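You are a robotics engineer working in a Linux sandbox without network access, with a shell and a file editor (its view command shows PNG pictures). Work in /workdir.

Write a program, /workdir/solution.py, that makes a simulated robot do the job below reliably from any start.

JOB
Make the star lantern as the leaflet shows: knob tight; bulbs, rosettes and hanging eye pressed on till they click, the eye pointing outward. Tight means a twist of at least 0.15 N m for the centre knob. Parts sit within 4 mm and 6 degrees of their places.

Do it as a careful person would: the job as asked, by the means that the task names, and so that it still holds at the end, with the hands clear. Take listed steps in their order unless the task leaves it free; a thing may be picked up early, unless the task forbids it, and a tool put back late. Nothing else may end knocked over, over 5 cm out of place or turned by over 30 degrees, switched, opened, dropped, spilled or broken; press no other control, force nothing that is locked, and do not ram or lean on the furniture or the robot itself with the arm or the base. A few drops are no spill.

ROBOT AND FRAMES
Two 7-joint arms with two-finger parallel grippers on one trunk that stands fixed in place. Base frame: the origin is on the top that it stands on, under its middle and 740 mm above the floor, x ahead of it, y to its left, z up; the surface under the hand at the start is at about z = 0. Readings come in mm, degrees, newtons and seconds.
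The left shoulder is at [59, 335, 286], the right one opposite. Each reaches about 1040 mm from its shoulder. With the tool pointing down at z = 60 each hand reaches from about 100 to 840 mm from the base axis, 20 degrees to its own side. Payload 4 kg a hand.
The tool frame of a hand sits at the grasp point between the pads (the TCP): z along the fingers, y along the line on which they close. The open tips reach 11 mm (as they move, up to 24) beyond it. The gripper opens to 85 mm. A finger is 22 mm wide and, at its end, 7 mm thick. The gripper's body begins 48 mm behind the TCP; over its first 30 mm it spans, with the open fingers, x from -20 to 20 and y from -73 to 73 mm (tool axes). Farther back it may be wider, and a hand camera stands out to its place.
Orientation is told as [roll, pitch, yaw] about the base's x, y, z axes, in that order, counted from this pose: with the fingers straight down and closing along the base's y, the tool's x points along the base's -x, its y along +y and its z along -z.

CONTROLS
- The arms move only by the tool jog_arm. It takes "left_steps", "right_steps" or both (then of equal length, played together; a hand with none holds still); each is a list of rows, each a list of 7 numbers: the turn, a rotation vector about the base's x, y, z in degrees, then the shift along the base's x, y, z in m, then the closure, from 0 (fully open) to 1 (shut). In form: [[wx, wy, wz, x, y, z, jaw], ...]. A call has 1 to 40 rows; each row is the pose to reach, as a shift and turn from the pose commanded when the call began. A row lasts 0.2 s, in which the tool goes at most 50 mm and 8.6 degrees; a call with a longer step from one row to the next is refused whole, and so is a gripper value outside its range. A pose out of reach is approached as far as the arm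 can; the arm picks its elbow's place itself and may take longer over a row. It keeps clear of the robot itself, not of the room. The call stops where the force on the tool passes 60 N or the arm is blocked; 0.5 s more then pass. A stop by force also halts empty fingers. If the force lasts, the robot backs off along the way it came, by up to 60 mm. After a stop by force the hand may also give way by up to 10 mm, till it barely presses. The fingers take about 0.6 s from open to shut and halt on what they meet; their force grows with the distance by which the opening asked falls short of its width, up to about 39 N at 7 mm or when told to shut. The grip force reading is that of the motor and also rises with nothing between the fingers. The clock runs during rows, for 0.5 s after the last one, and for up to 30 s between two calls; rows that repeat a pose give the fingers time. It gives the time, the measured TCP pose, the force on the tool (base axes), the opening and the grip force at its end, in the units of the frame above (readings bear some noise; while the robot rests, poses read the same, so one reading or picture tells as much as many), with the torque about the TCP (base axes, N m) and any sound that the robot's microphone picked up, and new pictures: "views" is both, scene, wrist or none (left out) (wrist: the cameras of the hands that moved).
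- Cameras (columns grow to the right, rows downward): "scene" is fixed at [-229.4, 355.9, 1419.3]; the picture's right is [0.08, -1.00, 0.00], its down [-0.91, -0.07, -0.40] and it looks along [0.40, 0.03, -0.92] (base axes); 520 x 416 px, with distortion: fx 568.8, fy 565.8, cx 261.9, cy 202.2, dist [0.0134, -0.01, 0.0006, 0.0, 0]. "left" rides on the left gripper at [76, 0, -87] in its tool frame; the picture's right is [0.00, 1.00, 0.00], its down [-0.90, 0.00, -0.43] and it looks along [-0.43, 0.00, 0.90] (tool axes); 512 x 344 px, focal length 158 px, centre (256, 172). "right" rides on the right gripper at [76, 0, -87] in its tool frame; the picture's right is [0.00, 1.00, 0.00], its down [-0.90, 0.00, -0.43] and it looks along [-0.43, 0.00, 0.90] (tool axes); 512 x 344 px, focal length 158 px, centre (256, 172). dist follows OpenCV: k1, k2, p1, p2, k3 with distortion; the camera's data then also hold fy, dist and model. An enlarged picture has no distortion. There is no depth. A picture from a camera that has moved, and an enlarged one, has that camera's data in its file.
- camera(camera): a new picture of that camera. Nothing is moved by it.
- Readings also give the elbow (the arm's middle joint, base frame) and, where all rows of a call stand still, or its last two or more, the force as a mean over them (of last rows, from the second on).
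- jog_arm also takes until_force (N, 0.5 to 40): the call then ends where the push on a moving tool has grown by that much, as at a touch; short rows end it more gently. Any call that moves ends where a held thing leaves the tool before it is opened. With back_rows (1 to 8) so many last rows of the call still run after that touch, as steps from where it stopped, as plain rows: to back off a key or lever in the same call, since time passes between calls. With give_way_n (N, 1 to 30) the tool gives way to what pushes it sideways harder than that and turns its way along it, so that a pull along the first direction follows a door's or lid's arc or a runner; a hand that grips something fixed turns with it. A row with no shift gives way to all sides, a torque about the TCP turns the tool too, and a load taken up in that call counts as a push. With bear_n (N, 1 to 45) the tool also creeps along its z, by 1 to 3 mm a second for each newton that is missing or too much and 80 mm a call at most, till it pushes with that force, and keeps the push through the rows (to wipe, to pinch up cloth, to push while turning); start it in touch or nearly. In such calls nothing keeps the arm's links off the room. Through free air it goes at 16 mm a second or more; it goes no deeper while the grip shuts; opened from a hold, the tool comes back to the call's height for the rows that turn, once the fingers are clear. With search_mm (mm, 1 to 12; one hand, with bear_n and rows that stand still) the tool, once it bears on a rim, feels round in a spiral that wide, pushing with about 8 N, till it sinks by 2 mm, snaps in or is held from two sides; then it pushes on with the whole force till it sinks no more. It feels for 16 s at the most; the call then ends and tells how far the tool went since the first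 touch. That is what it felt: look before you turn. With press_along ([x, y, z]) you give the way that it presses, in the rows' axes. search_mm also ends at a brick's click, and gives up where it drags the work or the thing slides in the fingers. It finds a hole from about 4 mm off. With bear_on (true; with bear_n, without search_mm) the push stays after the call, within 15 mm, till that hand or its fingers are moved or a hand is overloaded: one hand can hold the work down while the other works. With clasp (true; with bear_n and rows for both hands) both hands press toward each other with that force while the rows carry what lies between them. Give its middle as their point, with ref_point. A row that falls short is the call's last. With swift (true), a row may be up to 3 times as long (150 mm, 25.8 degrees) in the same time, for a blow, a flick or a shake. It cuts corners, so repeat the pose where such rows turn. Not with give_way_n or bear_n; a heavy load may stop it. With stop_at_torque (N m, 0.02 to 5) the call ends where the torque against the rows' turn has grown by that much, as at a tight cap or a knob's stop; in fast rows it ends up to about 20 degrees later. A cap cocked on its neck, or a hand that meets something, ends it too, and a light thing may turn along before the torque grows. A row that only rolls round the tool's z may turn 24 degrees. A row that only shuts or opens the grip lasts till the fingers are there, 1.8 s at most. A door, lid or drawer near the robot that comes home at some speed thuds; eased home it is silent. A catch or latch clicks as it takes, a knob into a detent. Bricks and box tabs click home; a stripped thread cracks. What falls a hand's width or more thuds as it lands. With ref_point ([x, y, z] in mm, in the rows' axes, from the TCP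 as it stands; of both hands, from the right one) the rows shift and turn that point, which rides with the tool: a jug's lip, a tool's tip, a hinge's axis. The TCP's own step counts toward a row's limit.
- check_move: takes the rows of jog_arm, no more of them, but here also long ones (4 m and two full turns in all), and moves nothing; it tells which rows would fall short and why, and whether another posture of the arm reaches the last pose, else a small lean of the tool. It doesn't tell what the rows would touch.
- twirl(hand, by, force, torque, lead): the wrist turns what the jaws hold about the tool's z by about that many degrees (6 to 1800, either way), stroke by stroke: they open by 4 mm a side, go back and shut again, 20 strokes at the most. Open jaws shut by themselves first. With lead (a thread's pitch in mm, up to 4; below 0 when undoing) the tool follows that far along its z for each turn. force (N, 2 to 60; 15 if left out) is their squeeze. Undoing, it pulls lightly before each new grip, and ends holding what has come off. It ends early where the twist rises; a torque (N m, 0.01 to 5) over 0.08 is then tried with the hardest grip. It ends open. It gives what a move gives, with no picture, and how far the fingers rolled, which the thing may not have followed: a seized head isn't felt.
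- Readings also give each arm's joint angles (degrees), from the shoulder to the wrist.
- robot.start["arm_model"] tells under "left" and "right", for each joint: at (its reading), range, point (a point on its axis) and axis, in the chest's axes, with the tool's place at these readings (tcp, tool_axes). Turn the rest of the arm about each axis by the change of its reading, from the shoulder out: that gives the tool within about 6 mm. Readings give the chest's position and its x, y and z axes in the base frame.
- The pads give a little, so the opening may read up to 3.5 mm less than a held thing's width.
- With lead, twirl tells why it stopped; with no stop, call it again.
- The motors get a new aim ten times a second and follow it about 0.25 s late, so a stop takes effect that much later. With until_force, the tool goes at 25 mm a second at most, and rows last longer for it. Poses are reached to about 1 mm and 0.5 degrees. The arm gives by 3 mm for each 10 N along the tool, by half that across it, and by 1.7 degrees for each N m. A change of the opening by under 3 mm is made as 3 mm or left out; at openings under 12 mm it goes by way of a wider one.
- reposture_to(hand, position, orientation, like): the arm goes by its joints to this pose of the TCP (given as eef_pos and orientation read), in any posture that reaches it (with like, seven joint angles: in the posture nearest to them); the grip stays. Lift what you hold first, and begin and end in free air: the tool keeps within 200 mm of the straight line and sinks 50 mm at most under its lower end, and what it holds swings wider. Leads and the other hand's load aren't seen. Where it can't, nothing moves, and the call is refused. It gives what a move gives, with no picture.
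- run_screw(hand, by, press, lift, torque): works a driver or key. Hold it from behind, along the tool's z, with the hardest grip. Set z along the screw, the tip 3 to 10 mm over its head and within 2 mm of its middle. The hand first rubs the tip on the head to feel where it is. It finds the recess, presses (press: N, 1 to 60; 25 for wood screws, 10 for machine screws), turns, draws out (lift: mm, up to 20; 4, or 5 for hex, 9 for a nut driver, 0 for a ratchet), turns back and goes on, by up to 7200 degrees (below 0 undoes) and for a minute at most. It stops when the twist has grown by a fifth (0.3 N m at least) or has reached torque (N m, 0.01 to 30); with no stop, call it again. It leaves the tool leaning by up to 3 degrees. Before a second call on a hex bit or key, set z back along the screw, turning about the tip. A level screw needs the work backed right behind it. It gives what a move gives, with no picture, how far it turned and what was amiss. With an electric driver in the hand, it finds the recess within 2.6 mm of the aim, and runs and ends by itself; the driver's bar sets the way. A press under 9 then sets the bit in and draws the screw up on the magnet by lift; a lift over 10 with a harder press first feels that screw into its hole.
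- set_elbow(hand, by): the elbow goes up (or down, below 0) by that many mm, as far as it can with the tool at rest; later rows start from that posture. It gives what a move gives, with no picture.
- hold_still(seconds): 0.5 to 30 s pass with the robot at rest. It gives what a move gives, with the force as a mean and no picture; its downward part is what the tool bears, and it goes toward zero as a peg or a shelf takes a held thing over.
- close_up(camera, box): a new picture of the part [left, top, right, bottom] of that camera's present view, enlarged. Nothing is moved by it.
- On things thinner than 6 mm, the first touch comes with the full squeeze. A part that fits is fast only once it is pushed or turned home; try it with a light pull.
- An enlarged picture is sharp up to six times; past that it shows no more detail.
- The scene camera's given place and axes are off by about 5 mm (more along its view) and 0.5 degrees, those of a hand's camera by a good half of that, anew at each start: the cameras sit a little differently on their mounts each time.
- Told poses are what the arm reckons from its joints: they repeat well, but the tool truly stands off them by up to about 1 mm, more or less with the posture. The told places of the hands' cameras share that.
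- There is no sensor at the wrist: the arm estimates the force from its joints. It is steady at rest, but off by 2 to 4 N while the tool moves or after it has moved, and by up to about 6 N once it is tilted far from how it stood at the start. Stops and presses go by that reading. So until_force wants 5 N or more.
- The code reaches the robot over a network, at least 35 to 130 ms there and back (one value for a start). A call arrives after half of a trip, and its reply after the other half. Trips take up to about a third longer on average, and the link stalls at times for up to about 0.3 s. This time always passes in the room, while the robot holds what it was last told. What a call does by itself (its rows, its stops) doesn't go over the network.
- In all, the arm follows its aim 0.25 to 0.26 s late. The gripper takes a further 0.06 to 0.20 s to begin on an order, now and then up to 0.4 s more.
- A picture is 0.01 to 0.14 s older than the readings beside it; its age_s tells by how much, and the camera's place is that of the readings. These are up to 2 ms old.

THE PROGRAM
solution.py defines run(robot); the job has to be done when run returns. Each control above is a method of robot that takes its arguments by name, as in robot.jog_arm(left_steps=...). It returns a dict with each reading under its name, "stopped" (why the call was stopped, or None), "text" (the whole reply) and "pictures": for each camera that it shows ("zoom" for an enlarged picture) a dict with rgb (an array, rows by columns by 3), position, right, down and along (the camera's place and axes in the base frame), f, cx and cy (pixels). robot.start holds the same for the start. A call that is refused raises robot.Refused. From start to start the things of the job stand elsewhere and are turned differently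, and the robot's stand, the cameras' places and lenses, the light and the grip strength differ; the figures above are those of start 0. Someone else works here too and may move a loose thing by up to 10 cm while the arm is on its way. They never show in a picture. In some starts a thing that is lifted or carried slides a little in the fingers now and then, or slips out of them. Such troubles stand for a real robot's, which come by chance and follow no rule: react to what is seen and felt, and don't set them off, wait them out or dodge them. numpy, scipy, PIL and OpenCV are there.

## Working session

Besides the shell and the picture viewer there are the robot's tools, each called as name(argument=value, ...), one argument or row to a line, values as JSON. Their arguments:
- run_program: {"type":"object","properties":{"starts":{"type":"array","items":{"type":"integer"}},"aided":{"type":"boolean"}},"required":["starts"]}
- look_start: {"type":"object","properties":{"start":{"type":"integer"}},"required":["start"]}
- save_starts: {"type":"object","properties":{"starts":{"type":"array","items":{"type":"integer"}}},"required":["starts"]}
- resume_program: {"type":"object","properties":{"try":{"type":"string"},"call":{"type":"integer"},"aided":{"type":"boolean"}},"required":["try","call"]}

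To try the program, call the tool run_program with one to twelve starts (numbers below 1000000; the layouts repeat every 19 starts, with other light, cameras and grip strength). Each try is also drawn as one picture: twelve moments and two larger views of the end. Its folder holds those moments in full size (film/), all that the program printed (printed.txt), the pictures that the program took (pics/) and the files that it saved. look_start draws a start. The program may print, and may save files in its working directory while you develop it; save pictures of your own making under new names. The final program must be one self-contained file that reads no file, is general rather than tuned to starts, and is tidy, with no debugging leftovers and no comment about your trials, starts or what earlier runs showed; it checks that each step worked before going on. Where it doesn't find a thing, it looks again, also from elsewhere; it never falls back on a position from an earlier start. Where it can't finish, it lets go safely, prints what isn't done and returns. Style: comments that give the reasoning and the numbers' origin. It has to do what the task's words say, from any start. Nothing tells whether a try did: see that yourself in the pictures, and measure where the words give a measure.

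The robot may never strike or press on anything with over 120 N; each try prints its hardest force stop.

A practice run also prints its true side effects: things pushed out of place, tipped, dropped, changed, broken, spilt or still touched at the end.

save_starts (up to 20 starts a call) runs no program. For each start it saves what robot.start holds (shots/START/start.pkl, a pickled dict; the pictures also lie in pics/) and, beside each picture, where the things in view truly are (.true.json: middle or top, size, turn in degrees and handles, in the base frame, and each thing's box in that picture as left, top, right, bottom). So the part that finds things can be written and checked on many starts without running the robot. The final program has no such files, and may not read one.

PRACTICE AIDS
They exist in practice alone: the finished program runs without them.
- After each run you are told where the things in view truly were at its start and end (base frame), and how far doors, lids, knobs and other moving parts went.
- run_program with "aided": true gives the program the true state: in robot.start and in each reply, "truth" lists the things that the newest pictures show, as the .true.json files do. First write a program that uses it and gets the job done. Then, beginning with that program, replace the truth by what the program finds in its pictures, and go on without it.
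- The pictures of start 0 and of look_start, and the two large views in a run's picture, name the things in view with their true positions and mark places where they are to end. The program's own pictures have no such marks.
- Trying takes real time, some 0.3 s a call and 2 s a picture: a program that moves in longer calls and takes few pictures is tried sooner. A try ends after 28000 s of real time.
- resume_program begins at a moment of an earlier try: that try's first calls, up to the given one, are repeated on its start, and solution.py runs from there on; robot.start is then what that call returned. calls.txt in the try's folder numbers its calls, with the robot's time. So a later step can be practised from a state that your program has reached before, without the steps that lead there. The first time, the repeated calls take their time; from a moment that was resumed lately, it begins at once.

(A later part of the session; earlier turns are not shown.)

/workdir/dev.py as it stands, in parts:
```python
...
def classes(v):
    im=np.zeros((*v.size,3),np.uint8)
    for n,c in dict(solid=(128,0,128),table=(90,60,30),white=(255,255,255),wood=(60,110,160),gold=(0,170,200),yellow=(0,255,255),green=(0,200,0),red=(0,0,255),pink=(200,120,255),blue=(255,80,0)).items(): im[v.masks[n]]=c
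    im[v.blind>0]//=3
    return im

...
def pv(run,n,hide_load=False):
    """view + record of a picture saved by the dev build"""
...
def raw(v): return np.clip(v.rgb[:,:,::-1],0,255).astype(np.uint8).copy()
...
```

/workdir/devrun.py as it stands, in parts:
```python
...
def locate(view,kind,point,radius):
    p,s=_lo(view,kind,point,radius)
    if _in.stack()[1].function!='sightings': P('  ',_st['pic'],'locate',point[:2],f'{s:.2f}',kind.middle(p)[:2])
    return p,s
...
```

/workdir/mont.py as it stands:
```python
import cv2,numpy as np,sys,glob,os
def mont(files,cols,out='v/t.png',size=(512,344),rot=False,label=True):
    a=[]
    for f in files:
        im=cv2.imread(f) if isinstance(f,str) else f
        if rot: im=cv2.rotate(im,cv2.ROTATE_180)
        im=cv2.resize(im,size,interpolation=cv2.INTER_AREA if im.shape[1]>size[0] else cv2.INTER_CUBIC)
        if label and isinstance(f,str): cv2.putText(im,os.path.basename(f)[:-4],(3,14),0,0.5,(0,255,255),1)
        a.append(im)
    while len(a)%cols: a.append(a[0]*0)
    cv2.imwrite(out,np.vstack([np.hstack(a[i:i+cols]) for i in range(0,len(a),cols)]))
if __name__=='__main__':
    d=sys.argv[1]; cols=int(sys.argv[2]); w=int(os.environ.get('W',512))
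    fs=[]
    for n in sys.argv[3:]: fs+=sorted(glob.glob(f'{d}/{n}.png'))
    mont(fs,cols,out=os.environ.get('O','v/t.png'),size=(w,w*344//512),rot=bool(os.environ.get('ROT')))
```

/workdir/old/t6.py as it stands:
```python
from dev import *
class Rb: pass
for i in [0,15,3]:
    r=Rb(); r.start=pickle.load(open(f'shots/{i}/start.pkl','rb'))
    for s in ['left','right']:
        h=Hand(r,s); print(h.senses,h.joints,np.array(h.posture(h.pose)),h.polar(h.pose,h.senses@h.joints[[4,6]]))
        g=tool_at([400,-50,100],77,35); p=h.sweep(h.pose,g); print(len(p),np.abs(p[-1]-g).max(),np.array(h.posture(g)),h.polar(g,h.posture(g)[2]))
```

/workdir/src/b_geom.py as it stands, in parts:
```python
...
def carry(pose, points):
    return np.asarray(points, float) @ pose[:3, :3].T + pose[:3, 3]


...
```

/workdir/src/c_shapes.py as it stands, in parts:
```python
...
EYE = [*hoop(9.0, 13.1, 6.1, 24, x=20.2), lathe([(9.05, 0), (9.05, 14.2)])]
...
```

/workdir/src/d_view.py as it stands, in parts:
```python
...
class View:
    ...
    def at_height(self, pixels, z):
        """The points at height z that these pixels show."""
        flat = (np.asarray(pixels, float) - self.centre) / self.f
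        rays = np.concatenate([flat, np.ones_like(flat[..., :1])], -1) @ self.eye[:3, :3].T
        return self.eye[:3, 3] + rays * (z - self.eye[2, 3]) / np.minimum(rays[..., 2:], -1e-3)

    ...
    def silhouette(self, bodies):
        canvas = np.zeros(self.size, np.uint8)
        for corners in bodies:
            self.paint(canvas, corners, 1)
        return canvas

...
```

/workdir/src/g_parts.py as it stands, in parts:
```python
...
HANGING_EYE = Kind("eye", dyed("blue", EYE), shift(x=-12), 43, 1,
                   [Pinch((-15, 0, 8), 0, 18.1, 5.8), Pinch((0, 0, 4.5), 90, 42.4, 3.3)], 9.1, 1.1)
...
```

```bash
cd /workdir && cat devrun.py dev.py ed.py; ls runs
```

```text
# ---- dev only ----
import pickle as _pk, time as _tm
_lg=open('log.txt','w')
np.set_printoptions(precision=1,suppress=True,linewidth=200)
def P(*a): print(*a,file=_lg,flush=True)
_st={'n':0,'job':None,'pic':''}
class Spy:
    def __init__(s,r): s.r=r; s.start=r.start; s.Refused=r.Refused; s.last=r.start
    def __getattr__(s,name):
        f=getattr(s.r,name)
        def g(**k):
            try: out=f(**k)
            except s.Refused as e: P('   REFUSED',name,k.get('hand'),np.round(k.get('position',0)),np.round(k.get('like',0)),str(e)[:100]); raise
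            _st['n']+=1
            for c,p in (out.get('pictures') or {}).items():
                nm=_st['pic']=f"p{_st['n']:04d}"; j=_st['job']
                q={a:b for a,b in p.items()}; q['rgb']=cv2.imencode('.png',p['rgb'])[1]
                q['reply']={a:b for a,b in s.last.items() if a not in('pictures','truth','arm_model')}; q['side']=k['camera']; q['truth']=out.get('truth')
                if j and j.load and q['truth']:
                    m=j.load.kind.middle(j.load.pose); tr=q['truth']['things'] if isinstance(q['truth'],dict) else q['truth']
                    t=min(tr,key=lambda t:length(t['centre']-m),default=None)
                    if t and length(t['centre']-m)<30: _st['tr']=f" true {t['centre']-m}"
                if j:
                    h=j.hands[k['camera']=='right']; q.update(mount=h.mount,gains=h.gains,frame=j.frame,mounted=[(a.name,b) for a,b in j.mounted],load=j.load and (j.load.kind.name,j.load.held))
                _pk.dump(q,open(nm+'.pkl','wb'))
            if name=='check_move' and 'fall short' in out['text']: P('   short:',out['text'][:230])
            if 'left_eef_pos' in out:
                s.last=out; sd=k.get('hand') or ('left' if 'left_steps' in k else 'right')
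                opt={a:b for a,b in k.items() if not a.endswith('_steps') and a not in('press_along','hand','position','orientation','like')}
                ex=[l for l in out['text'].split('\n') if not l.startswith(('time_s','left_','right_','chest ','stopped')) and 'joints allow' not in l]
                if name=='reposture_to' and np.abs(np.array(out[sd+'_joint angles'])-k['like']).max()>40: ex.append(f"like {np.round(k['like'])} got {np.round(out[sd+'_joint angles'])}")
                if (opt or out['stopped'] or ex) and not (opt=={'until_force':8} and not out['stopped'] and not ex):
                    j=_st['job']; h=''
                    if j and j.load and _st.get('seat') is not None:
                        j.load.hand.note(out); h=(inverse(j.frame@_st['seat'])@j.load.pose)[:3,3]
                    P(f"   c{_st['n']} t{out['time_s']:.0f}",name[:5],opt,h,'F',out[sd+'_force'],'Mz',out[sd+'_moment'][2],'w',out[sd+'_gripper_width'],out[sd+'_finger_force'],(out['stopped'] or '')[:130].replace('stopped in ','').replace('the force on the tool changed by as much as was asked; the commanded pose now lies on the row','touch').split("'s lin")[0],ex or '')
            return out
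        return g
def six(a,b):
    d=inverse(a)@b; return np.r_[d[:3,3],rotation_vector(d)]
import inspect as _in
_fp=fit_pose
def fit_pose(view,shape,guess,pivot,spread,reaches):
    p,s=_fp(view,shape,guess,pivot,spread,reaches); d=inverse(pivot)@p@inverse(guess)@pivot
    P('  ',_st['pic'],_in.stack()[1].function,f'{s:.2f}',np.r_[d[:3,3],rotation_vector(d)],_st.pop('tr','')); return p,s
_fo=fit_outlines
def fit_outlines(views,*a):
    x,s=_fo(views,*a)
    if len(views)>1: P('   calib',len(views),f'{s:.2f}',np.round(x,2).tolist())
    return x,s
_lo=locate
def locate(view,kind,point,radius):
    p,s=_lo(view,kind,point,radius)
    if _in.stack()[1].function!='sightings': P('  ',_st['pic'],'locate',point[:2],f'{s:.2f}',kind.middle(p)[:2])
    return p,s
_cp=choose_plan
def choose_plan(table,hands,kind,pose,seat):
    p=_cp(table,hands,kind,pose,seat); h=p.hand; b=hand_balls(p.pinch.width+SPREAD)
    f=lambda T:f'lean {lean_of(T):.0f} str {h.strain(T):.2f} intr {table.intrusion(T,b):.2f}'
    P(f'   plan {p.cost:.2f}',h.side,'direct' if p.direct else f'RELAY{kind.pinches.index(p.pinch)} {p.goal[:2,3]}','|',f(p.start@p.grip),'|',f(p.goal@p.grip)); return p
_mo=Job.mount
def _mount(s,kind,seat):
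    if _st['n']>1300: raise SystemExit
    _st['seat']=None; P(f"== {len(s.mounted)} {kind.name} c{_st['n']} t{s.robot.last['time_s']:.0f} frame",s.frame[:2,3],f'{heading(s.frame):.1f}')
    _pk.dump(dict(frame=s.frame,mounted=[(KINDS.index(k),q) for k,q in s.mounted],loose=[s.loose[k] for k in KINDS],hands=[(h.mount,h.gains,h.parked,h.jaw,h.aim) for h in s.hands],table=(np.packbits(s.table.bare),np.packbits(s.table.foreign),cv2.imencode('.png',s.table.tall.astype(np.uint16))[1])),open(f"state{_st['n']}.pk",'wb'))
    try: return _mo(s,kind,seat)
    except Setback as e: P('   SETBACK',f"c{_st['n']}",e); raise
Job.mount=_mount
_ins=Job.insert
def _insert(s,seat): _st['seat']=seat; return _ins(s,seat)
Job.insert=_insert
_run=run
def run(robot):
    import os
    global Job
    spy=Spy(robot); J=Job
    if 'arm_model' not in robot.start:
        d,n=open('/workdir/resume.txt').read().split(); now=robot.start
        spy.start=_pk.load(open(f"/workdir/shots/{int(d.split('start')[1])%19}/start.pkl",'rb')); spy.last=now; _st['n']=int(n)
        q=_pk.load(open(f'/workdir/runs/{d}/state{n}.pk','rb')); j=J(spy); _st['job']=j
        j.frame=q['frame']; j.mounted=[(KINDS[k],p) for k,p in q['mounted']]; j.loose=dict(zip(KINDS,q['loose']))
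        for h,v in zip(j.hands,q['hands']): h.note(now); h.mount,h.gains,h.parked,h.jaw,h.aim=v
        t=j.table; t.bare,t.foreign=(np.unpackbits(b)[:t.bare.size].reshape(t.bare.shape)>0 for b in q['table'][:2]); t.tall=cv2.imdecode(q['table'][2],-1).astype(float); j.restack()
        j.prepare=lambda:None
    else:
        j=J(spy); _st['job']=j
    Job=lambda r:j
    try: _run(spy)
    except SystemExit: pass
    finally: P('END',len(j.mounted),f"c{_st['n']} t{spy.last['time_s']:.0f}",'frame',j.frame[:2,3],f'{heading(j.frame):.1f}','cpu',round(_tm.process_time()))
import glob,pickle,os,sys,json,types,time
from mont import mont
for f in sorted(glob.glob('/workdir/src/[a-y]*.py')): exec(compile(open(f).read(),f,'exec'))
np.set_printoptions(precision=2,suppress=True,linewidth=160)
def ld(d,n): return pickle.load(open(glob.glob(f'/workdir/runs/{d}/{n}.pkl' if os.path.isdir(f'/workdir/runs/{d}') else f'/workdir/runs/{d}*/{n}.pkl')[0],'rb'))
def draw(view,shape,pose,k=1,im=None):
    if im is None: im=cv2.resize(np.clip(view.rgb[:,:,::-1],0,255).astype(np.uint8),None,fx=k,fy=k,interpolation=cv2.INTER_CUBIC)
    ic=inverse(view.eye)@pose
    p,n,c=outline(view,shape,ic,3.0)
    if len(p)==0: return im
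    px=view.to_pixels(carry(ic,p)); o=find_edges(view,px,n,c,3)
    for q,oo in zip(px,o):
        col=(0,0,255) if not np.isfinite(oo) else (0,255,0) if abs(oo)<1.2 else (0,255,255)
        cv2.circle(im,tuple(np.round(((q+.5)*k-.5)*8).astype(int)),int(5*k),col,-1,shift=3)
    return im
def fit_dims(views,make,d0,placing,nx,reaches=(3,2,1,1,.7),ds=3.0,xs=None):
    """joint fit of dims and poses; samples are re-expressed on the vertices by nearest segment"""
    from scipy.optimize import least_squares
    d=np.array(d0,float); x=np.zeros(nx); xs=np.full(nx,10.) if xs is None else np.array(xs,float)
    for reach in reaches:
        M=[]
        sh=make(d); shs=[make(d+e*0.01) for e in np.eye(len(d))]
        V=np.vstack([c for _,c in sh]); dV=np.stack([(np.vstack([c for _,c in s])-V)/0.01 for s in shs],-1)
        for v,ic in zip(views,placing(x)):
            p,n,c=outline(v,sh,ic,3.0)
            if not len(p): M.append(None); continue
            # find supporting vertex pairs
            A=[];B=[];o=0
            for _,cn in sh:
                r=cv2.convexHull(v.to_pixels(carry(ic,cn)).astype(np.float32),returnPoints=False)[:,0]; A+=list(r+o); B+=list(np.roll(r,-1)+o); o+=len(cn)
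            A=np.array(A);B=np.array(B); E=V[B]-V[A]
            t=np.clip(((p[:,None]-V[A])*E).sum(-1)/np.maximum((E*E).sum(-1),1e-9),0,1); k=np.linalg.norm(V[A]+t[...,None]*E-p[:,None],axis=-1).argmin(1); t=t[np.arange(len(p)),k]
            dp=dV[A[k]]*(1-t)[:,None,None]+dV[B[k]]*t[:,None,None]
            s=carry(ic,p); px=v.to_pixels(s); off=find_edges(v,px,n,c,int(np.clip(reach*v.f/np.median(s[:,2]),3,60))); ok=np.isfinite(off)
            M.append((p[ok],dp[ok],n[ok],((px*n).sum(1)+off)[ok]))
        def res(y):
            return np.concatenate([(v.to_pixels(carry(ic,m[0]+m[1]@(y[nx:]-d)))*m[2]).sum(1)-m[3] for v,ic,m in zip(views,placing(y[:nx]),M) if m]+[(y[nx:]-d0)/ds,y[:nx]/xs])
        y=np.r_[x,d]
        for it in range(4):
            e=res(y); w=1/np.sqrt(1+(e/max(1,reach*1.5))**2)/3; w[-len(y):]=1
            r=least_squares(lambda y:res(y)*w,y,max_nfev=3); y=r.x
        x=y[:nx]; d=y[nx:]; r.fun=res(y)
    print('n',len(r.fun),'median px',np.median(np.abs(r.fun)))
    return x,d
def pose_of(r,side):
    p=shift(*r[side+'_eef_pos']); p[:3,:3]=Rotation.from_euler('xyz',r[side+'_orientation'],degrees=True).as_matrix()@DOWN[:3,:3]; return p
def view_of(d,n,side,mount=np.eye(4),gains=(1,1,1)):
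    p=ld(d,n); T=pose_of(p['reply'],side)
    return View(p,mount,gains,[carry(T,b) for b in finger_bodies(p['reply'][side+'_gripper_width'])]),T
def shade(v,im=None):
    if im is None: im=np.clip(v.rgb[:,:,::-1]*1.3,0,255).astype(np.uint8).copy()
    cv2.drawContours(im,cv2.findContours(cv2.resize(v.blind,im.shape[1::-1]),cv2.RETR_LIST,cv2.CHAIN_APPROX_NONE)[0],-1,(255,0,255),1); return im
ML=nudge([-3.29,-1.72,0.08,0.09,0.16,-0.07]); MR=nudge([-1.18,-0.3,2.08,0.02,0.14,0.08])
def classes(v):
    im=np.zeros((*v.size,3),np.uint8)
    for n,c in dict(solid=(128,0,128),table=(90,60,30),white=(255,255,255),wood=(60,110,160),gold=(0,170,200),yellow=(0,255,255),green=(0,200,0),red=(0,0,255),pink=(200,120,255),blue=(255,80,0)).items(): im[v.masks[n]]=c
    im[v.blind>0]//=3
    return im

def start_of(n): return pickle.load(open(f'/workdir/shots/{n%19}/start.pkl','rb'))
def truth_of(n):
    out={}
    for f in glob.glob(f'/workdir/shots/{n%19}/pics/*.true.json'):
        for t in json.load(open(f))['things']: out[(t['name'],tuple(t['centre']))]=t
    return list(out.values())
def survey_of(run,n):
    s=start_of(n); vs=[]
    for f in sorted(glob.glob(f'/workdir/runs/{run}_start{n}/[lr][0-9].pkl')):
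        nm=os.path.basename(f)[:-4]; side='left' if nm[0]=='l' else 'right'
        vs.append(view_of(f'{run}_start{n}',nm,side,np.eye(4),Hand(types.SimpleNamespace(start=s),side).gains)[0])
    return vs

def pv(run,n,hide_load=False):
    """view + record of a picture saved by the dev build"""
    p=pickle.load(open(f'/workdir/runs/{run}/p{int(n):04d}.pkl','rb')); p['rgb']=cv2.imdecode(p['rgb'],-1)
    T=pose_of(p['reply'],p['side']); p['T']=T
    hid=[carry(T,b) for b in finger_bodies(p['reply'][p['side']+'_gripper_width'])]
    KN={k.name:k for k in KINDS}
    p['mounted']=[(KN[a],b) for a,b in p.get('mounted',[])]
    if p.get('load'):
        p['load']=(KN[p['load'][0]],p['load'][1])
        if hide_load: hid+=bodies_of(moved(T@p['load'][1],p['load'][0].shape))
    return View(p,p.get('mount',np.eye(4)),p.get('gains',np.ones(3)),hid),p
def raw(v): return np.clip(v.rgb[:,:,::-1],0,255).astype(np.uint8).copy()
def show(run,ns,cols=3,cls=False,size=(512,344)):
    ims=[]
    for n in ns:
        v,p=pv(run,n); im=raw(v); cv2.putText(im,str(n),(3,14),0,.5,(0,255,255),1); ims.append(im)
        if cls: ims.append(classes(v))
    mont(ims,cols,size=size)
def lantern(p):
    parts=[carry(seat,b) for k,seat in p['mounted'] for b in bodies_of(k.shape)]
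    return [("red", TAB), *dyed("solid", WHEEL + STUDS + parts)]
def wire(v,im,bodies,col=(0,255,255),k=1):
    for b in bodies:
        if carry(v.inward,b)[:,2].min()<15: continue
        h=cv2.convexHull(np.round(((v.project(b)+.5)*k-.5)*8).astype(np.int32)); cv2.polylines(im,[h],True,col,1,cv2.LINE_AA,3)
    return im
def sub(f,a,b,n=1):
    s=open(f).read(); assert s.count(a)>=1,(f,a); open(f,'w').write(s.replace(a,b) if n==0 else s.replace(a,b,n))
def between(f,a,b,new):
    s=open(f).read(); i=s.index(a); j=s.index(b,i) if b else len(s); open(f,'w').write(s[:i]+new+s[j:])
import glob
A,B,C,D,E,F,G,H,I,J=sorted(glob.glob('/workdir/src/[a-j]*.py')); R='/workdir/devrun.py'
002_start15
003_start15
004_start15
005_start15
006_start15
007_start15
008_start15
009_start15
010_start15
011_start15
012_start0
012_start1
012_start10
012_start18
012_start2
012_start3
012_start4
012_start5
012_start6
012_start7
012_start8
012_start9
013_start15
014_start0
014_start10
014_start11
014_start12
014_start13
014_start14
014_start16
014_start17
014_start18
015_start15
016_start15
017_start0
017_start1
017_start12
017_start14
017_start2
017_start3
017_start4
017_start5
017_start6
017_start7
017_start8
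017_start9
018_start7
```

```bash
cd /workdir && for k in 0 1 2 3 4 5 6 7 8 9 12 14; do echo "--- $k: $(tail -1 runs/017_start$k/log.txt) | $(grep -c REFUSED runs/017_start$k/log.txt) refused"; grep SETBACK runs/017_start$k/log.txt | awk '{$1="";printf "%s;", $0}' | cut -c1-420; echo; done; grep -h REFUSED runs/017_start*/log.txt | sed 's/.*\] //' | sort | uniq -c
```

```text
--- 0: END 17 c1338 t2640 frame [395.  355.4] -3.0 cpu 64 | 10 refused
 c207 it has been moved; c270 the arm couldn't reach; c638 the arm couldn't reach; c837 it isn't in sight; c964 it isn't in sight; c1092 it isn't in sight; c1210 it isn't in sight; c1338 it isn't in sight;

--- 1: END 1 c199 t464 frame [383.3 -34.5] 1.6 cpu 16 | 0 refused
 c147 it slipped out of the fingers; c199 it wouldn't go on;

--- 2: END 16 c1346 t2627 frame [328.4 -83.7] -12.7 cpu 64 | 51 refused
 c207 it has been moved; c273 the arm couldn't reach; c293 the arm couldn't reach; c313 the arm couldn't reach; c333 the arm couldn't reach; c444 the arm was stopped on its way; c458 the arm couldn't reach; c482 the arm couldn't reach; c503 the arm couldn't reach; c624 the arm couldn't reach; c647 the arm couldn't reach; c667 the arm couldn't reach; c739 the arm couldn't reach; c760 the arm couldn't reach; c780 the a

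--- 3: END 18 c765 t1540 frame [370.9 461.1] -1.0 cpu 43 | 1 refused
 c310 it slipped out of the fingers;

--- 4: END 17 c1325 t2792 frame [393.9 -40.6] -2.0 cpu 59 | 8 refused
 c162 it has been moved; c310 the fingers missed it; c355 the arm couldn't reach; c393 the arm couldn't reach; c859 it isn't in sight; c976 it isn't in sight; c1092 it isn't in sight; c1208 it isn't in sight; c1325 it isn't in sight;

--- 5: END 11 c1302 t2655 frame [394.  -41.5] 0.3 cpu 52 | 2 refused
 c433 the fingers missed it; c447 the fingers missed it; c457 it has been moved; c633 it wouldn't get tight; c829 it isn't in sight; c990 it isn't in sight; c1142 it isn't in sight; c1302 it isn't in sight;

--- 6: END 16 c1134 t2288 frame [357.  -85.9] 1.0 cpu 54 | 43 refused
 c247 it wouldn't go on; c317 the arm couldn't reach; c336 the arm couldn't reach; c427 the arm couldn't reach; c502 the arm couldn't reach; c525 the arm couldn't reach; c547 the arm couldn't reach; c620 the arm couldn't reach; c641 the arm couldn't reach; c662 the arm couldn't reach; c684 the arm couldn't reach; c706 the arm couldn't reach; c879 it slipped out of the fingers; c927 the arm couldn't reach; c965 the ar

--- 7: END 18 c810 t1594 frame [386.3 -41.2] -0.3 cpu 44 | 13 refused
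 c472 the arm couldn't reach; c491 the arm couldn't reach; c510 the arm couldn't reach; c530 the arm couldn't reach;

--- 8: END 0 c179 t381 frame [394.5 259.8] 0.2 cpu 16 | 0 refused
 c110 the fingers missed it; c124 the fingers missed it; c138 the fingers missed it; c152 the fingers missed it; c166 the fingers missed it; c176 it has been moved;

--- 9: END 18 c820 t1568 frame [382.7 -47.3] -2.2 cpu 46 | 17 refused
 c115 it slipped out of the fingers; c361 the arm couldn't reach; c447 the arm couldn't reach; c467 the arm couldn't reach; c486 the arm couldn't reach; c505 the arm couldn't reach;

--- 12: END 11 c1402 t2847 frame [394.7 -39.2] -0.6 cpu 55 | 6 refused
 c331 the arm couldn't reach; c353 the arm couldn't reach; c405 it has been moved; c715 it wouldn't get tight; c918 it isn't in sight; c1082 it isn't in sight; c1242 it isn't in sight; c1402 it isn't in sight;

--- 14: END 18 c1035 t2109 frame [341.8 -81.3] -2.4 cpu 55 | 42 refused
 c229 the arm couldn't reach; c233 the arm couldn't reach; c249 the arm was stopped on its way; c264 it has been moved; c353 the arm couldn't reach; c373 the arm couldn't reach; c392 the arm couldn't reach; c473 the arm couldn't reach; c495 the arm couldn't reach; c517 the arm couldn't reach; c598 the arm couldn't reach; c674 the arm couldn't reach; c698 the arm couldn't reach; c721 the arm couldn't reach; c745 the a

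    193 it found no way there; nothing moved
```

```bash
cd /workdir && cat t6.py; cat ex7.py; ls runs/017_start7 | grep -v '^p0' | head -40; sed -n 1,12p runs/017_start7/calls.txt | cut -c1-250
```

```text
from dev import *
import re
out=[]
for s in (7,9,6,14,2):
    L=open(f'runs/017_start{s}/log.txt').read().split('\n'); r=types.SimpleNamespace(start=start_of(s))
    for i,l in enumerate(L):
        if 'REFUSED' in l and 'REFUSED' not in L[i-1]:
            pn=[re.search(r'p(\d{4})',x) for x in L[i-6:i]]; pn=[x for x in pn if x]
            if not pn or 'measure_load' not in L[i-1]: print(s,'other:',L[i-1][:60],l[20:110]); continue
            v,p=pv(f'017_start{s}',pn[-1][1]); h=Hand(r,p['side']); q0=np.array(p['reply'][h.side+'_joint angles'])
            a,b=[np.array(x.split(),float) for x in re.findall(r'\[([^]]*)\]',l)]
            W=np.array([h.pose_at(q) for q in np.linspace(q0,b,9)]); z=W[:,2,3]-np.linspace(W[0,2,3],W[-1,2,3],9)
            dev=np.linalg.norm(W[:,:3,3]-np.linspace(W[0,:3,3],W[-1,:3,3],9),axis=1).max()
            print(s,h.side[0],p['T'][:3,3].round(),q0.round(),'->',a,b,'sag',z.min().round(),'dev',dev.round(),'lean',lean_of(W[::4]).round()); out.append((h.side,p['T'],q0,a,b))
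pickle.dump(out,open('/tmp/ref.pk','wb'))
def run(robot):
    spy=Spy(robot); H={k:Hand(spy,k) for k in('left','right')}
    def go(h,g,q,tag=''):
        t=spy.last['time_s']; q0=h.joints
        try: r=h.swing_to(g,q)
        except robot.Refused as e: return False
        P(tag,h.side,g[:3,3].round(),f"dt {r['time_s']-t:.1f} maxdq {np.abs(h.joints-q0).max():.0f}",'err',(h.joints-q).round()); return True
    for h in H.values(): g=h.station(*STATIONS[0]); go(h,g,h.postures(g)[0][0])
    C=_pk.load(open('/workdir/ref.pk','rb')); h=H['right']
    for k in (1,3,7):
        side,T,q0,a,b=C[k]; P('case',k)
        def home():
            if not go(h,at_height(T,250),q0,'home'):
                for f in (.33,.66): q=h.joints+(q0-h.joints)*.5; go(h,at_height(h.pose_at(q),250),q,'via')
                go(h,at_height(T,250),q0,'home')
            h.move(at_height(T,100)); P('  at',h.joints)
        home(); g=h.pose_at(b); g[:3,3]=a
        if not go(h,g,b,'direct'):
            if go(h,shift(z=100)@g,b,'goal higher'): home()
            h.move(at_height(T,200))
            if go(h,g,b,'start higher') or go(h,shift(z=100)@g,b,'both higher'): home()
            for q in np.linspace(h.joints,b,5)[1:]: go(h,at_height(h.pose_at(q),105),q,'step')
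calls.txt
film
film.png
log.txt
pics
printed.txt
solution.py
state125.pk
state156.pk
state181.pk
state212.pk
state240.pk
state294.pk
state342.pk
state378.pk
state431.pk
state477.pk
state496.pk
state516.pk
state536.pk
state563.pk
state590.pk
state624.pk
state662.pk
state691.pk
state720.pk
state745.pk
state775.pk
state96.pk
1 4.5 s reposture_to
2 8.9 s reposture_to
3 10.1 s jog_arm
4 14.4 s reposture_to
5 18.8 s reposture_to
6 19.7 s jog_arm
7 19.8 s camera
8 23.3 s reposture_to
9 26.7 s reposture_to
10 27.6 s jog_arm
11 27.7 s camera
12 32.3 s reposture_to
```

```bash
cd /workdir && grep -n -A42 '== 8 bulb c431' runs/017_start7/log.txt | cut -c1-220; sed -n 455,485p runs/017_start7/calls.txt | tr '\n' ';'; wc -l runs/017_start7/calls.txt; python3 t6.py | head -50
```

```text
455 851.5 s jog_arm;456 851.5 s camera;457 851.9 s close_up;458 854.0 s jog_arm;459 857.6 s reposture_to;460 861.4 s reposture_to;461 862.6 s jog_arm;462 866.8 s reposture_to;463 871.5 s reposture_to;464 873.9 s jog_arm;465 873.9 s close_up;466 875.0 s jog_arm;467 876.7 s jog_arm;468 877.7 s jog_arm;469 879.0 s jog_arm;470 879.1 s close_up;471 880.9 s jog_arm;472 881.8 s jog_arm;473 884.5 s reposture_to;474 886.5 s jog_arm;475 888.2 s jog_arm;476 889.6 s jog_arm;477 891.0 s jog_arm;478 892.4 s jog_arm;479 896.5 s reposture_to;480 898.0 s jog_arm;481 898.1 s camera;482 898.5 s close_up;483 903.3 s reposture_to;484 904.9 s jog_arm;485 904.9 s close_up;810 runs/017_start7/calls.txt
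7 r [350. 203.  60.] [ 60.  58. -30. 112. -59. -67.  29.] -> [259. 254. 109.] [ 55.  55. -15.  97. -25.   7.  20.] sag -10.0 dev 56.0 lean [55. 42. 27.]
7 r [355. 195.  60.] [ 84.  53.   5. 113. -62. -44.  13.] -> [345. 162. 101.] [ 57.  51.   2.  99. -38.  17.  -2.] sag -26.0 dev 37.0 lean [55. 34. 19.]
7 r [358. 193.  60.] [ 82.  52.   4. 113. -62. -44.  14.] -> [305. 189. 101.] [ 61.  53.   2.  95. -32.  20.   6.] sag -25.0 dev 45.0 lean [55. 33. 17.]
7 r [380. 178.  60.] [ 35.  53.  -4. 113.  64. -45. -15.] -> [535. -76. 104.] [ 29.  49.  -2. 105.  19.  11. -22.] sag -15.0 dev 67.0 lean [55. 36. 16.]
7 r [360. 188.  60.] [ 80.  52.   3. 115. -57. -46.  12.] -> [237. 179. 104.] [ 70.  50.   1. 103. -18.  13.  19.] sag -19.0 dev 51.0 lean [55. 35. 15.]
9 other:    plan 0.58 left direct | lean 55 str 0.02 intr 0.00 | lean _to left [ 154. -363.  166.] [ 85.  45.   0.  98. -33. -10.   0.] it found no way there; n
9 l [ 234. -268.   60.] [ 85.  52.   4. 119. -24. -45.   2.] -> [416. -80. 171.] [ 32.  42.   0. 103. -61.  38. -59.] sag -71.0 dev 101.0 lean [55. 25. 35.]
9 r [217. 172.  60.] [ 49.  52.   7. 116.  83. -58. -16.] -> [557.  18. 108.] [ 41.  52.   3.  97.  31.  10. -23.] sag -18.0 dev 88.0 lean [55. 38. 24.]
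9 r [233. 180.  59.] [ 50.  53.   8. 113.  84. -58. -19.] -> [523. -29. 118.] [ 37.  45.   4. 115.  14.  -8. -30.] sag -0.0 dev 91.0 lean [55. 44. 28.]
9 r [231. 181.  60.] [ 49.  53.   7. 113.  85. -58. -19.] -> [358. 154.  99.] [ 62.  48.   3. 108.  63.  -1.  10.] sag -21.0 dev 30.0 lean [55. 36. 25.]
9 r [231. 180.  60.] [ 50.  53.   8. 113.  85. -58. -19.] -> [550.  -3. 115.] [ 38.  49.   4. 105.  25.   1. -29.] sag -7.0 dev 90.0 lean [55. 41. 25.]
6 r [ 241. -435.   62.] [-20.  30.  -0. 133.  13.  37.  11.] -> [347. 200. 178.] [ 54.  65.  -0.  52. -17.  76. -48.] sag -12.0 dev 191.0 lean [20. 16. 21.]
6 r [354. 174.  59.] [ 38.  52.  -4. 118.  55. -46.  -8.] -> [402. -78. 176.] [ 61.  37.  -0. 116.  56.  42.  40.] sag -74.0 dev 77.0 lean [55. 20. 34.]
6 r [335. 177.  59.] [ 39.  52.  -5. 120.  54. -46.  -6.] -> [418.  62. 101.] [ 48.  48.  -2. 109.  44.   7.  16.] sag -24.0 dev 27.0 lean [55. 34. 18.]
6 r [356. 114.  59.] [ 66.  59. -29. 106. -87. -78.  23.] -> [261. 343. 120.] [ 59.  58. -14.  87. -38.   5.  19.] sag -19.0 dev 77.0 lean [55. 43. 35.]
6 r [398. 150.  60.] [ 74.  51.   4. 122. -42. -47.   3.] -> [375. -40. 180.] [ 19.  37.  -0. 120. -66.  39. -35.] sag -80.0 dev 112.0 lean [55. 18. 35.]
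6 r [ 561. -466.   59.] [-27.  54.  24. 117.  80. -71. -17.] -> [ 642. -430.  194.] [  3.  50.  12. 105.  29.  -0. -20.] sag -14.0 dev 66.0 lean [55. 40. 27.]
6 r [ 558. -446.   59.] [-49.  52. -10. 120.  80. -45.  -8.] -> [ 523. -402.  103.] [-14.  45.  -5. 118.  17.   2. -20.] sag -17.0 dev 53.0 lean [55. 35. 15.]
6 r [ 562. -452.   59.] [-44.  52.  -2. 118.  81. -51. -12.] -> [ 534. -177.  181.] [ 17.  45.  -1. 116.  61.  -0.  13.] sag -22.0 dev 40.0 lean [55. 34. 19.]
6 r [ 562. -503.   59.] [ 16.  52.  13. 120. -74. -42.   7.] -> [488. -72. 182.] [ 34.  49.   7. 107. -32.  16.   9.] sag -29.0 dev 91.0 lean [55. 30. 11.]
6 r [ 570. -500.   59.] [ 17.  52.  14. 118. -75. -42.   8.] -> [ 538. -147.  233.] [ 23.  48.   7. 108. -44.  14.  -3.] sag -29.0 dev 62.0 lean [55. 31. 15.]
6 r [ 568. -499.   59.] [ 18.  52.  14. 119. -75. -41.   8.] -> [ 518. -101.  232.] [ 29.  49.   7. 106. -38.  17.   3.] sag -31.0 dev 78.0 lean [55. 30. 13.]
6 r [ 568. -500.   60.] [ 17.  52.  13. 119. -74. -42.   7.] -> [457. -60. 183.] [ 39.  47.   7. 112. -26.  11.  14.] sag -24.0 dev 96.0 lean [55. 32. 11.]
6 r [ 568. -499.   60.] [ 17.  52.  13. 119. -74. -42.   8.] -> [ 533. -210.  182.] [ 18.  46.   7. 114. -50.  10.  -8.] sag -27.0 dev 46.0 lean [55. 31. 14.]
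6 r [ 138. -546.   63.] [-107.   41.  -20.  121.   -7.   50.  -28.] -> [303.  61. 285.] [60. 62. -0. 59.  3. 94.  4.] sag -16.0 dev 244.0 lean [35. 34. 35.]
6 other: == 15 rosette c959 t1951 frame [352.  -90.1] 2.4 _to left [ 157. -269.  290.] [ 79.  34.   0.  94. -10.  28.  19.] it found no way there; n
6 other:    plan 0.20 left direct | lean 20 str 0.04 intr 0.00 | lean _to left [ 174. -294.  239.] [ 67.  52.  -7.  67. -17.  57.  -3.] it found no way there; n
14 other:    plan 3.54 left RELAY2 [465. 120.] | lean 20 str 0.05 intr _to left [ 154. -280.  153.] [ 76.  45.  -0.  81. -16.  43. -31.] it found no way there; n
14 other:    plan 8.74 left direct | lean 35 str 0.10 intr 1.34 | lean _to left [ 107. -302.  166.] [ 83.  39.  -0. 101. -39.   7. -55.] it found no way there; n
14 l [ 156. -295.   62.] [ 63.  60.  -4.  66. -36.  62. 114.] -> [534. 207. 330.] [ -4.  44.   0. 119.  89. -31. -29.] sag -61.0 dev 283.0 lean [35. 22. 35.]
14 other:    c251 t492 repos {}  F [0.8, 1.9, 0.4] Mz -0.17 w 36.0 31. _to left [573. 274. 333.] [ 23.  44.   0. 118. -80. -28.  32.] it found no way there; noth
14 other:    c351 t668 jog_a {} [-161.8   -1.1  168. ] F [1.5, -1.5, 1 _to right [552.  -6. 102.] [34. 55. -8. 93. 42. 24.  4.] it found no way there; nothing mo
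14 other:    c352 t669 jog_a {} [-162.4   -1.7  208. ] F [-0.4, 0.3, 0 _to right [596.  55. 196.] [ 28.  46. -21.  92.  61.  26. -19.] it found no way there; not
14 other:    c353 t670 jog_a {} [-161.9   -1.   288.1] F [-0.3, 0.2, 0 _to right [652. -15. 286.] [ 39.  43.   4.  91.  49.  23. -12.] it found no way there; not
14 other:    c354 t674 repos {} [-327.   -55.8  397.7] F [-1.2, 0.3, 1 _to right [400. 148. 324.] [ 72.  57.  -0. 119. -43. -53.   5.] it found no way there; not
14 other:    c373 t709 jog_a {} [177.8 -98.3 142.4] F [0.1, 1.2, -0.3] _to right [366. -43. 178.] [ 19.  36.  -0. 122. -67.  38. -35.] it found no way there; not
14 other:    c392 t737 jog_a {} [ 103.2 -174.7  151.8] F [0.3, 1.6, -0 _to right [411.  45. 100.] [ 47.  47.   2. 111. -43.   5. -20.] it found no way there; not
14 other:    c472 t889 jog_a {} [-241.8 -157.5  175. ] F [-0.5, -0.3,  _to right [545.  21. 138.] [ 51.  51.  16. 105.  52.  -4.   3.] it found no way there; not
14 other:    c473 t890 jog_a {} [-241.4 -157.3  215.6] F [-1.1, 0.1, 1 _to right [614.  29. 252.] [ 62.  43.  33. 104.  50.  -6.   1.] it found no way there; not
14 other:    c494 t927 jog_a {} [-282.8   46.2  141.9] F [-0.9, -0.5,  _to right [415.  45. 100.] [ 57.  47.  16. 116.  63. -15.  10.] it found no way there; not
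14 other:    c495 t928 jog_a {} [-283.    46.2  158.9] F [-0.8, -1.3,  _to right [408.  61. 101.] [ 49.  41.   4. 116.  76.  -7.  -6.] it found no way there; not
14 other:    c516 t966 jog_a {} [282.3 -50.4 282.5] F [-0.8, -1.8, 0.8 _to right [ 598. -190.  255.] [ 30.  48.  17. 116.  24. -14. -22.] it found no way there; 
14 other:    c517 t967 jog_a {} [282.4 -50.7 322.4] F [0.3, -0.8, 1.6] _to right [651. -73. 347.] [ 24.  33.   7. 111.  46. -19. -53.] it found no way there; not
14 other:    c597 t1130 jog_a {} [ -22.2 -252.6  143.4] F [-1.0, 1.8,  _to right [326. 193.  98.] [ 48.  52. -15. 104. -42.  -0.   1.] it found no way there; not
14 other:    c598 t1130 jog_a {} [ -21.8 -252.8  153.7] F [-0.7, -0.2, _to right [348. 193. 101.] [ 54.  45.  -5. 104. -57.   7.  16.] it found no way there; not
14 other:    c673 t1275 jog_a {} [-290.6   42.7  215.6] F [-1.3, -0.7, _to right [566. -13. 184.] [ 49.  51.  16. 104.  39.  -0.  -9.] it found no way there; not
14 other:    c674 t1276 jog_a {} [-290.1   43.5  255.9] F [-1.0, -0.5, _to right [641. -18. 301.] [ 60.  40.  34. 102.  41.   2. -14.] it found no way there; not
14 other:    c697 t1322 jog_a {} [-193.9 -222.7  128.5] F [-1.4, 2.3,  _to right [416. 187. 103.] [ 44.  52. -12. 100. -47.   0.   7.] it found no way there; not
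14 other:    c698 t1323 jog_a {} [-193.6 -222.5  151.6] F [0.2, 1.7, 0 _to right [449. 178. 112.] [ 51.  47.  -1. 100. -59.   3.  22.] it found no way there; not
14 other:    c721 t1369 jog_a {} [-275.  -104.4  268.4] F [-0.7, -0.8, _to right [592. -65. 236.] [ 35.  50.   6. 101.  38.   8. -14.] it found no way there; not
```

```bash
cd /workdir && for k in 0 4; do grep -A22 -m1 '== 17 eye' runs/017_start$k/log.txt | cut -c1-170; echo; done
```

```text
== 17 eye c694 t1328 frame [395.  355.4] -3.0
   p0701 locate [220.1 113.1] 0.39 [223.1 116.4]
   p0702 locate [234.7  97.4] 0.37 [213.6 108.4]
   p0708 locate [220.1 113.1] 0.48 [222.5 116.2]
   p0753 locate [219.9 113.1] 0.38 [220.  115.4]
   p0754 locate [217.6  96.9] 0.38 [223.3 116.3]
   p0760 locate [219.9 113.1] 0.47 [222.3 116.2]
   p0807 locate [218.7 115.7] 0.39 [223.3 116.3]
   p0813 locate [218.7 115.7] 0.48 [222.3 116.4]
   p0814 locate [225.6  93.5] 0.42 [221.3 113.6]
   p0822 locate [339.9 861.9] 0.14 [352.  851.2]
   p0828 locate [339.9 861.9] 0.12 [349.  850.9]
   p0833 locate [536.  862.2] 0.14 [536.6 849.8]
   p0837 locate [536.  862.2] 0.13 [537.1 849.5]
   SETBACK c837 it isn't in sight
== 17 eye c837 t1622 frame [395.  355.4] -3.0
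   p0879 locate [219.3 118.4] 0.39 [223.5 116.1]
   p0880 locate [232.7  93.8] 0.36 [232.4 115.3]
   p0886 locate [219.3 118.4] 0.48 [222.3 116.1]
   p0933 locate [218.8 115.7] 0.39 [223.4 116.4]
   p0934 locate [220.9  94.7] 0.38 [223.4 117.2]
   p0940 locate [218.8 115.7] 0.48 [222.4 116.4]
   p0941 locate [236.2 100.3] 0.47 [222.2 116.7]

== 17 eye c725 t1492 frame [393.9 -40.6] -2.0
   p0730 locate [ 220.1 -231.2] 0.44 [ 218.8 -234. ]
   p0735 locate [ 220.1 -231.2] 0.40 [ 218.3 -234.3]
   p0736 locate [ 226.8 -217.4] 0.40 [ 218.5 -234.8]
   p0782 locate [ 215.4 -237.5] 0.47 [ 218.9 -234.1]
   p0787 locate [ 215.4 -237.5] 0.43 [ 218.9 -234.1]
   p0788 locate [ 241.4 -230.9] 0.41 [ 218. -222.]
   p0794 locate [503.2 526.2] 0.11 [509.5 555.3]
   p0798 locate [503.2 526.2] 0.10 [509.5 555.2]
   p0853 locate [ 216.8 -238.4] 0.47 [ 218.8 -233.8]
   p0858 locate [ 216.8 -238.4] 0.42 [ 218.8 -233.8]
   p0859 locate [ 240.5 -225.4] 0.40 [ 238.3 -222.5]
   SETBACK c859 it isn't in sight
== 17 eye c859 t1775 frame [393.9 -40.6] -2.0
   p0905 locate [ 215.3 -237. ] 0.46 [ 219.1 -234.1]
   p0906 locate [ 232.4 -239.4] 0.46 [ 218.7 -234.1]
   p0911 locate [ 215.3 -237. ] 0.42 [ 219.1 -234.1]
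   p0912 locate [ 238.5 -219.1] 0.40 [ 237.1 -220. ]
   p0969 locate [ 216.5 -238.6] 0.47 [ 219.  -233.6]
   p0970 locate [ 239.9 -221.3] 0.45 [ 239.2 -222.4]
   p0975 locate [ 216.5 -238.6] 0.43 [ 218.8 -234.4]
   p0976 locate [ 235.1 -217.1] 0.40 [ 218.1 -222.8]
   SETBACK c976 it isn't in sight
```

```bash
cd /workdir && grep -h -A3 '== 17 eye' runs/017_start{3,7,9,14}/log.txt | grep locate; python3 -c "
from dev import *
ims=[]
for run,n in [('017_start0',701),('017_start0',708),('017_start4',730),('017_start4',735)]:
    v,p=pv(run,n); ims+= [raw(v),classes(v)]
mont(ims,4,size=(384,258))
"
```

```text
   p0718 locate [617.4 199. ] 0.94 [611.8 198.4]
   p0783 locate [ 684.1 -376.8] 0.96 [ 684.7 -374.8]
   p0794 locate [ 586.9 -411.2] 0.92 [ 591.1 -408.7]
```

View /workdir/v/t.png

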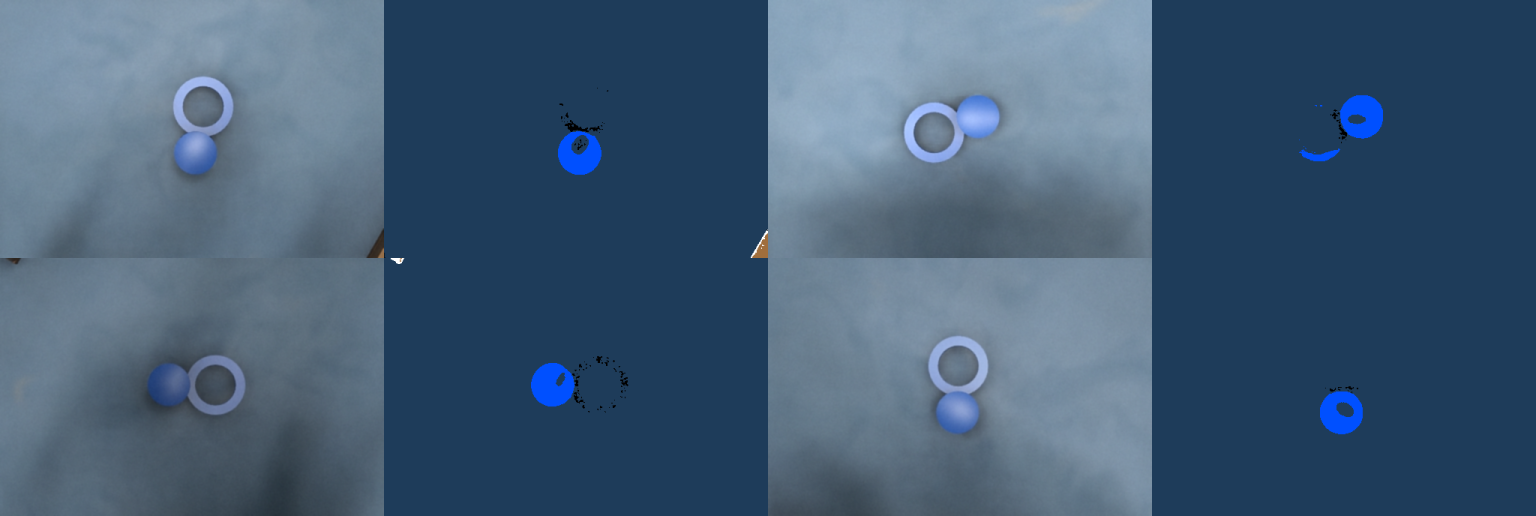

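```bash
cd /workdir && cat > /tmp/a.py <<'E'
from dev import *
for run,n in [('017_start0',701),('017_start0',708),('017_start4',730),('017_start4',735),('017_start3',718),('017_start7',783),('017_start9',794)]:
    v,p=pv(run,n); k=HANGING_EYE
    c=v.at_height(np.array(v.size[::-1])/2,7)
    best=None
    lg=np.log(v.rgb+4); u=lg[...,0]-lg[...,1]; w=lg[...,2]-lg[...,1]
    m=(u+w-np.median(u+w))>0.12
    v.masks['solid']=m; v.masks['table']=~m
    pose,s=locate(v,k,c,20)
    ring=cv2.erode(v.silhouette([carry(pose,b) for b in EYE[:-1]])&~v.silhouette([carry(pose,EYE[-1])]),np.ones((3,3)))>0
    tab=cv2.dilate(m.astype(np.uint8),np.ones((9,9)))==0
    f=lambda a,M:np.percentile(a[M],[1,50,99]).round(2)
    print(run,n,round(s,2),'ring u',f(u,ring),'w',f(w,ring),'u+w',f(u+w,ring),'| table u',f(u,tab),'w',f(w,tab),'u+w',f(u+w,tab))
E
PYTHONPATH=. python3 /tmp/a.py
```

```text
Traceback (most recent call last):
  File "/tmp/a.py", line 1, in <module>
    from dev import *
  File "/workdir/dev.py", line 2, in <module>
    from mont import mont
  File "/workdir/mont.py", line 1, in <module>
    import cv2,numpy as np,sys,glob,os
ModuleNotFoundError: No module named 'cv2'
```

```bash
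cd /workdir && echo $PYTHONPATH; cat > p <<'E'
#!/bin/bash
# run a python snippet from stdin with dev imported
cd /workdir; (echo "from dev import *"; cat) > /workdir/_snip.py; python3 /workdir/_snip.py "$@"
E
chmod +x p; ./p < /tmp/a.py
```

```text
017_start0 701 0.85 ring u [-0.16 -0.13 -0.1 ] w [0.21 0.25 0.29] u+w [0.08 0.13 0.15] | table u [-0.2  -0.17 -0.13] w [0.1  0.13 0.15] u+w [-0.07 -0.05 -0.01]
017_start0 708 0.85 ring u [-0.19 -0.16 -0.1 ] w [0.21 0.29 0.33] u+w [0.09 0.13 0.16] | table u [-0.21 -0.17 -0.13] w [0.1  0.12 0.15] u+w [-0.08 -0.04 -0.02]
017_start4 730 0.85 ring u [-0.15 -0.13 -0.09] w [0.2  0.26 0.28] u+w [0.08 0.13 0.16] | table u [-0.22 -0.18 -0.14] w [0.11 0.13 0.16] u+w [-0.09 -0.05 -0.01]
017_start4 735 0.76 ring u [-0.15 -0.13 -0.1 ] w [0.18 0.22 0.26] u+w [0.06 0.1  0.13] | table u [-0.2  -0.17 -0.13] w [0.11 0.13 0.15] u+w [-0.07 -0.04 -0.01]
017_start3 718 0.64 ring u [-0.49 -0.33 -0.21] w [0.32 0.47 0.57] u+w [0.05 0.14 0.18] | table u [-0.24 -0.18  0.  ] w [-0.17  0.13  0.16] u+w [-0.23 -0.05 -0.01]
017_start7 783 0.61 ring u [-0.58 -0.34 -0.26] w [0.37 0.47 0.6 ] u+w [0.01 0.12 0.16] | table u [-0.25 -0.19 -0.16] w [0.11 0.13 0.16] u+w [-0.12 -0.06 -0.02]
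017_start9 794 0.73 ring u [-0.48 -0.37 -0.29] w [0.39 0.49 0.54] u+w [0.06 0.11 0.15] | table u [-0.22 -0.19 -0.12] w [0.08 0.14 0.16] u+w [-0.08 -0.05 -0.03]
```

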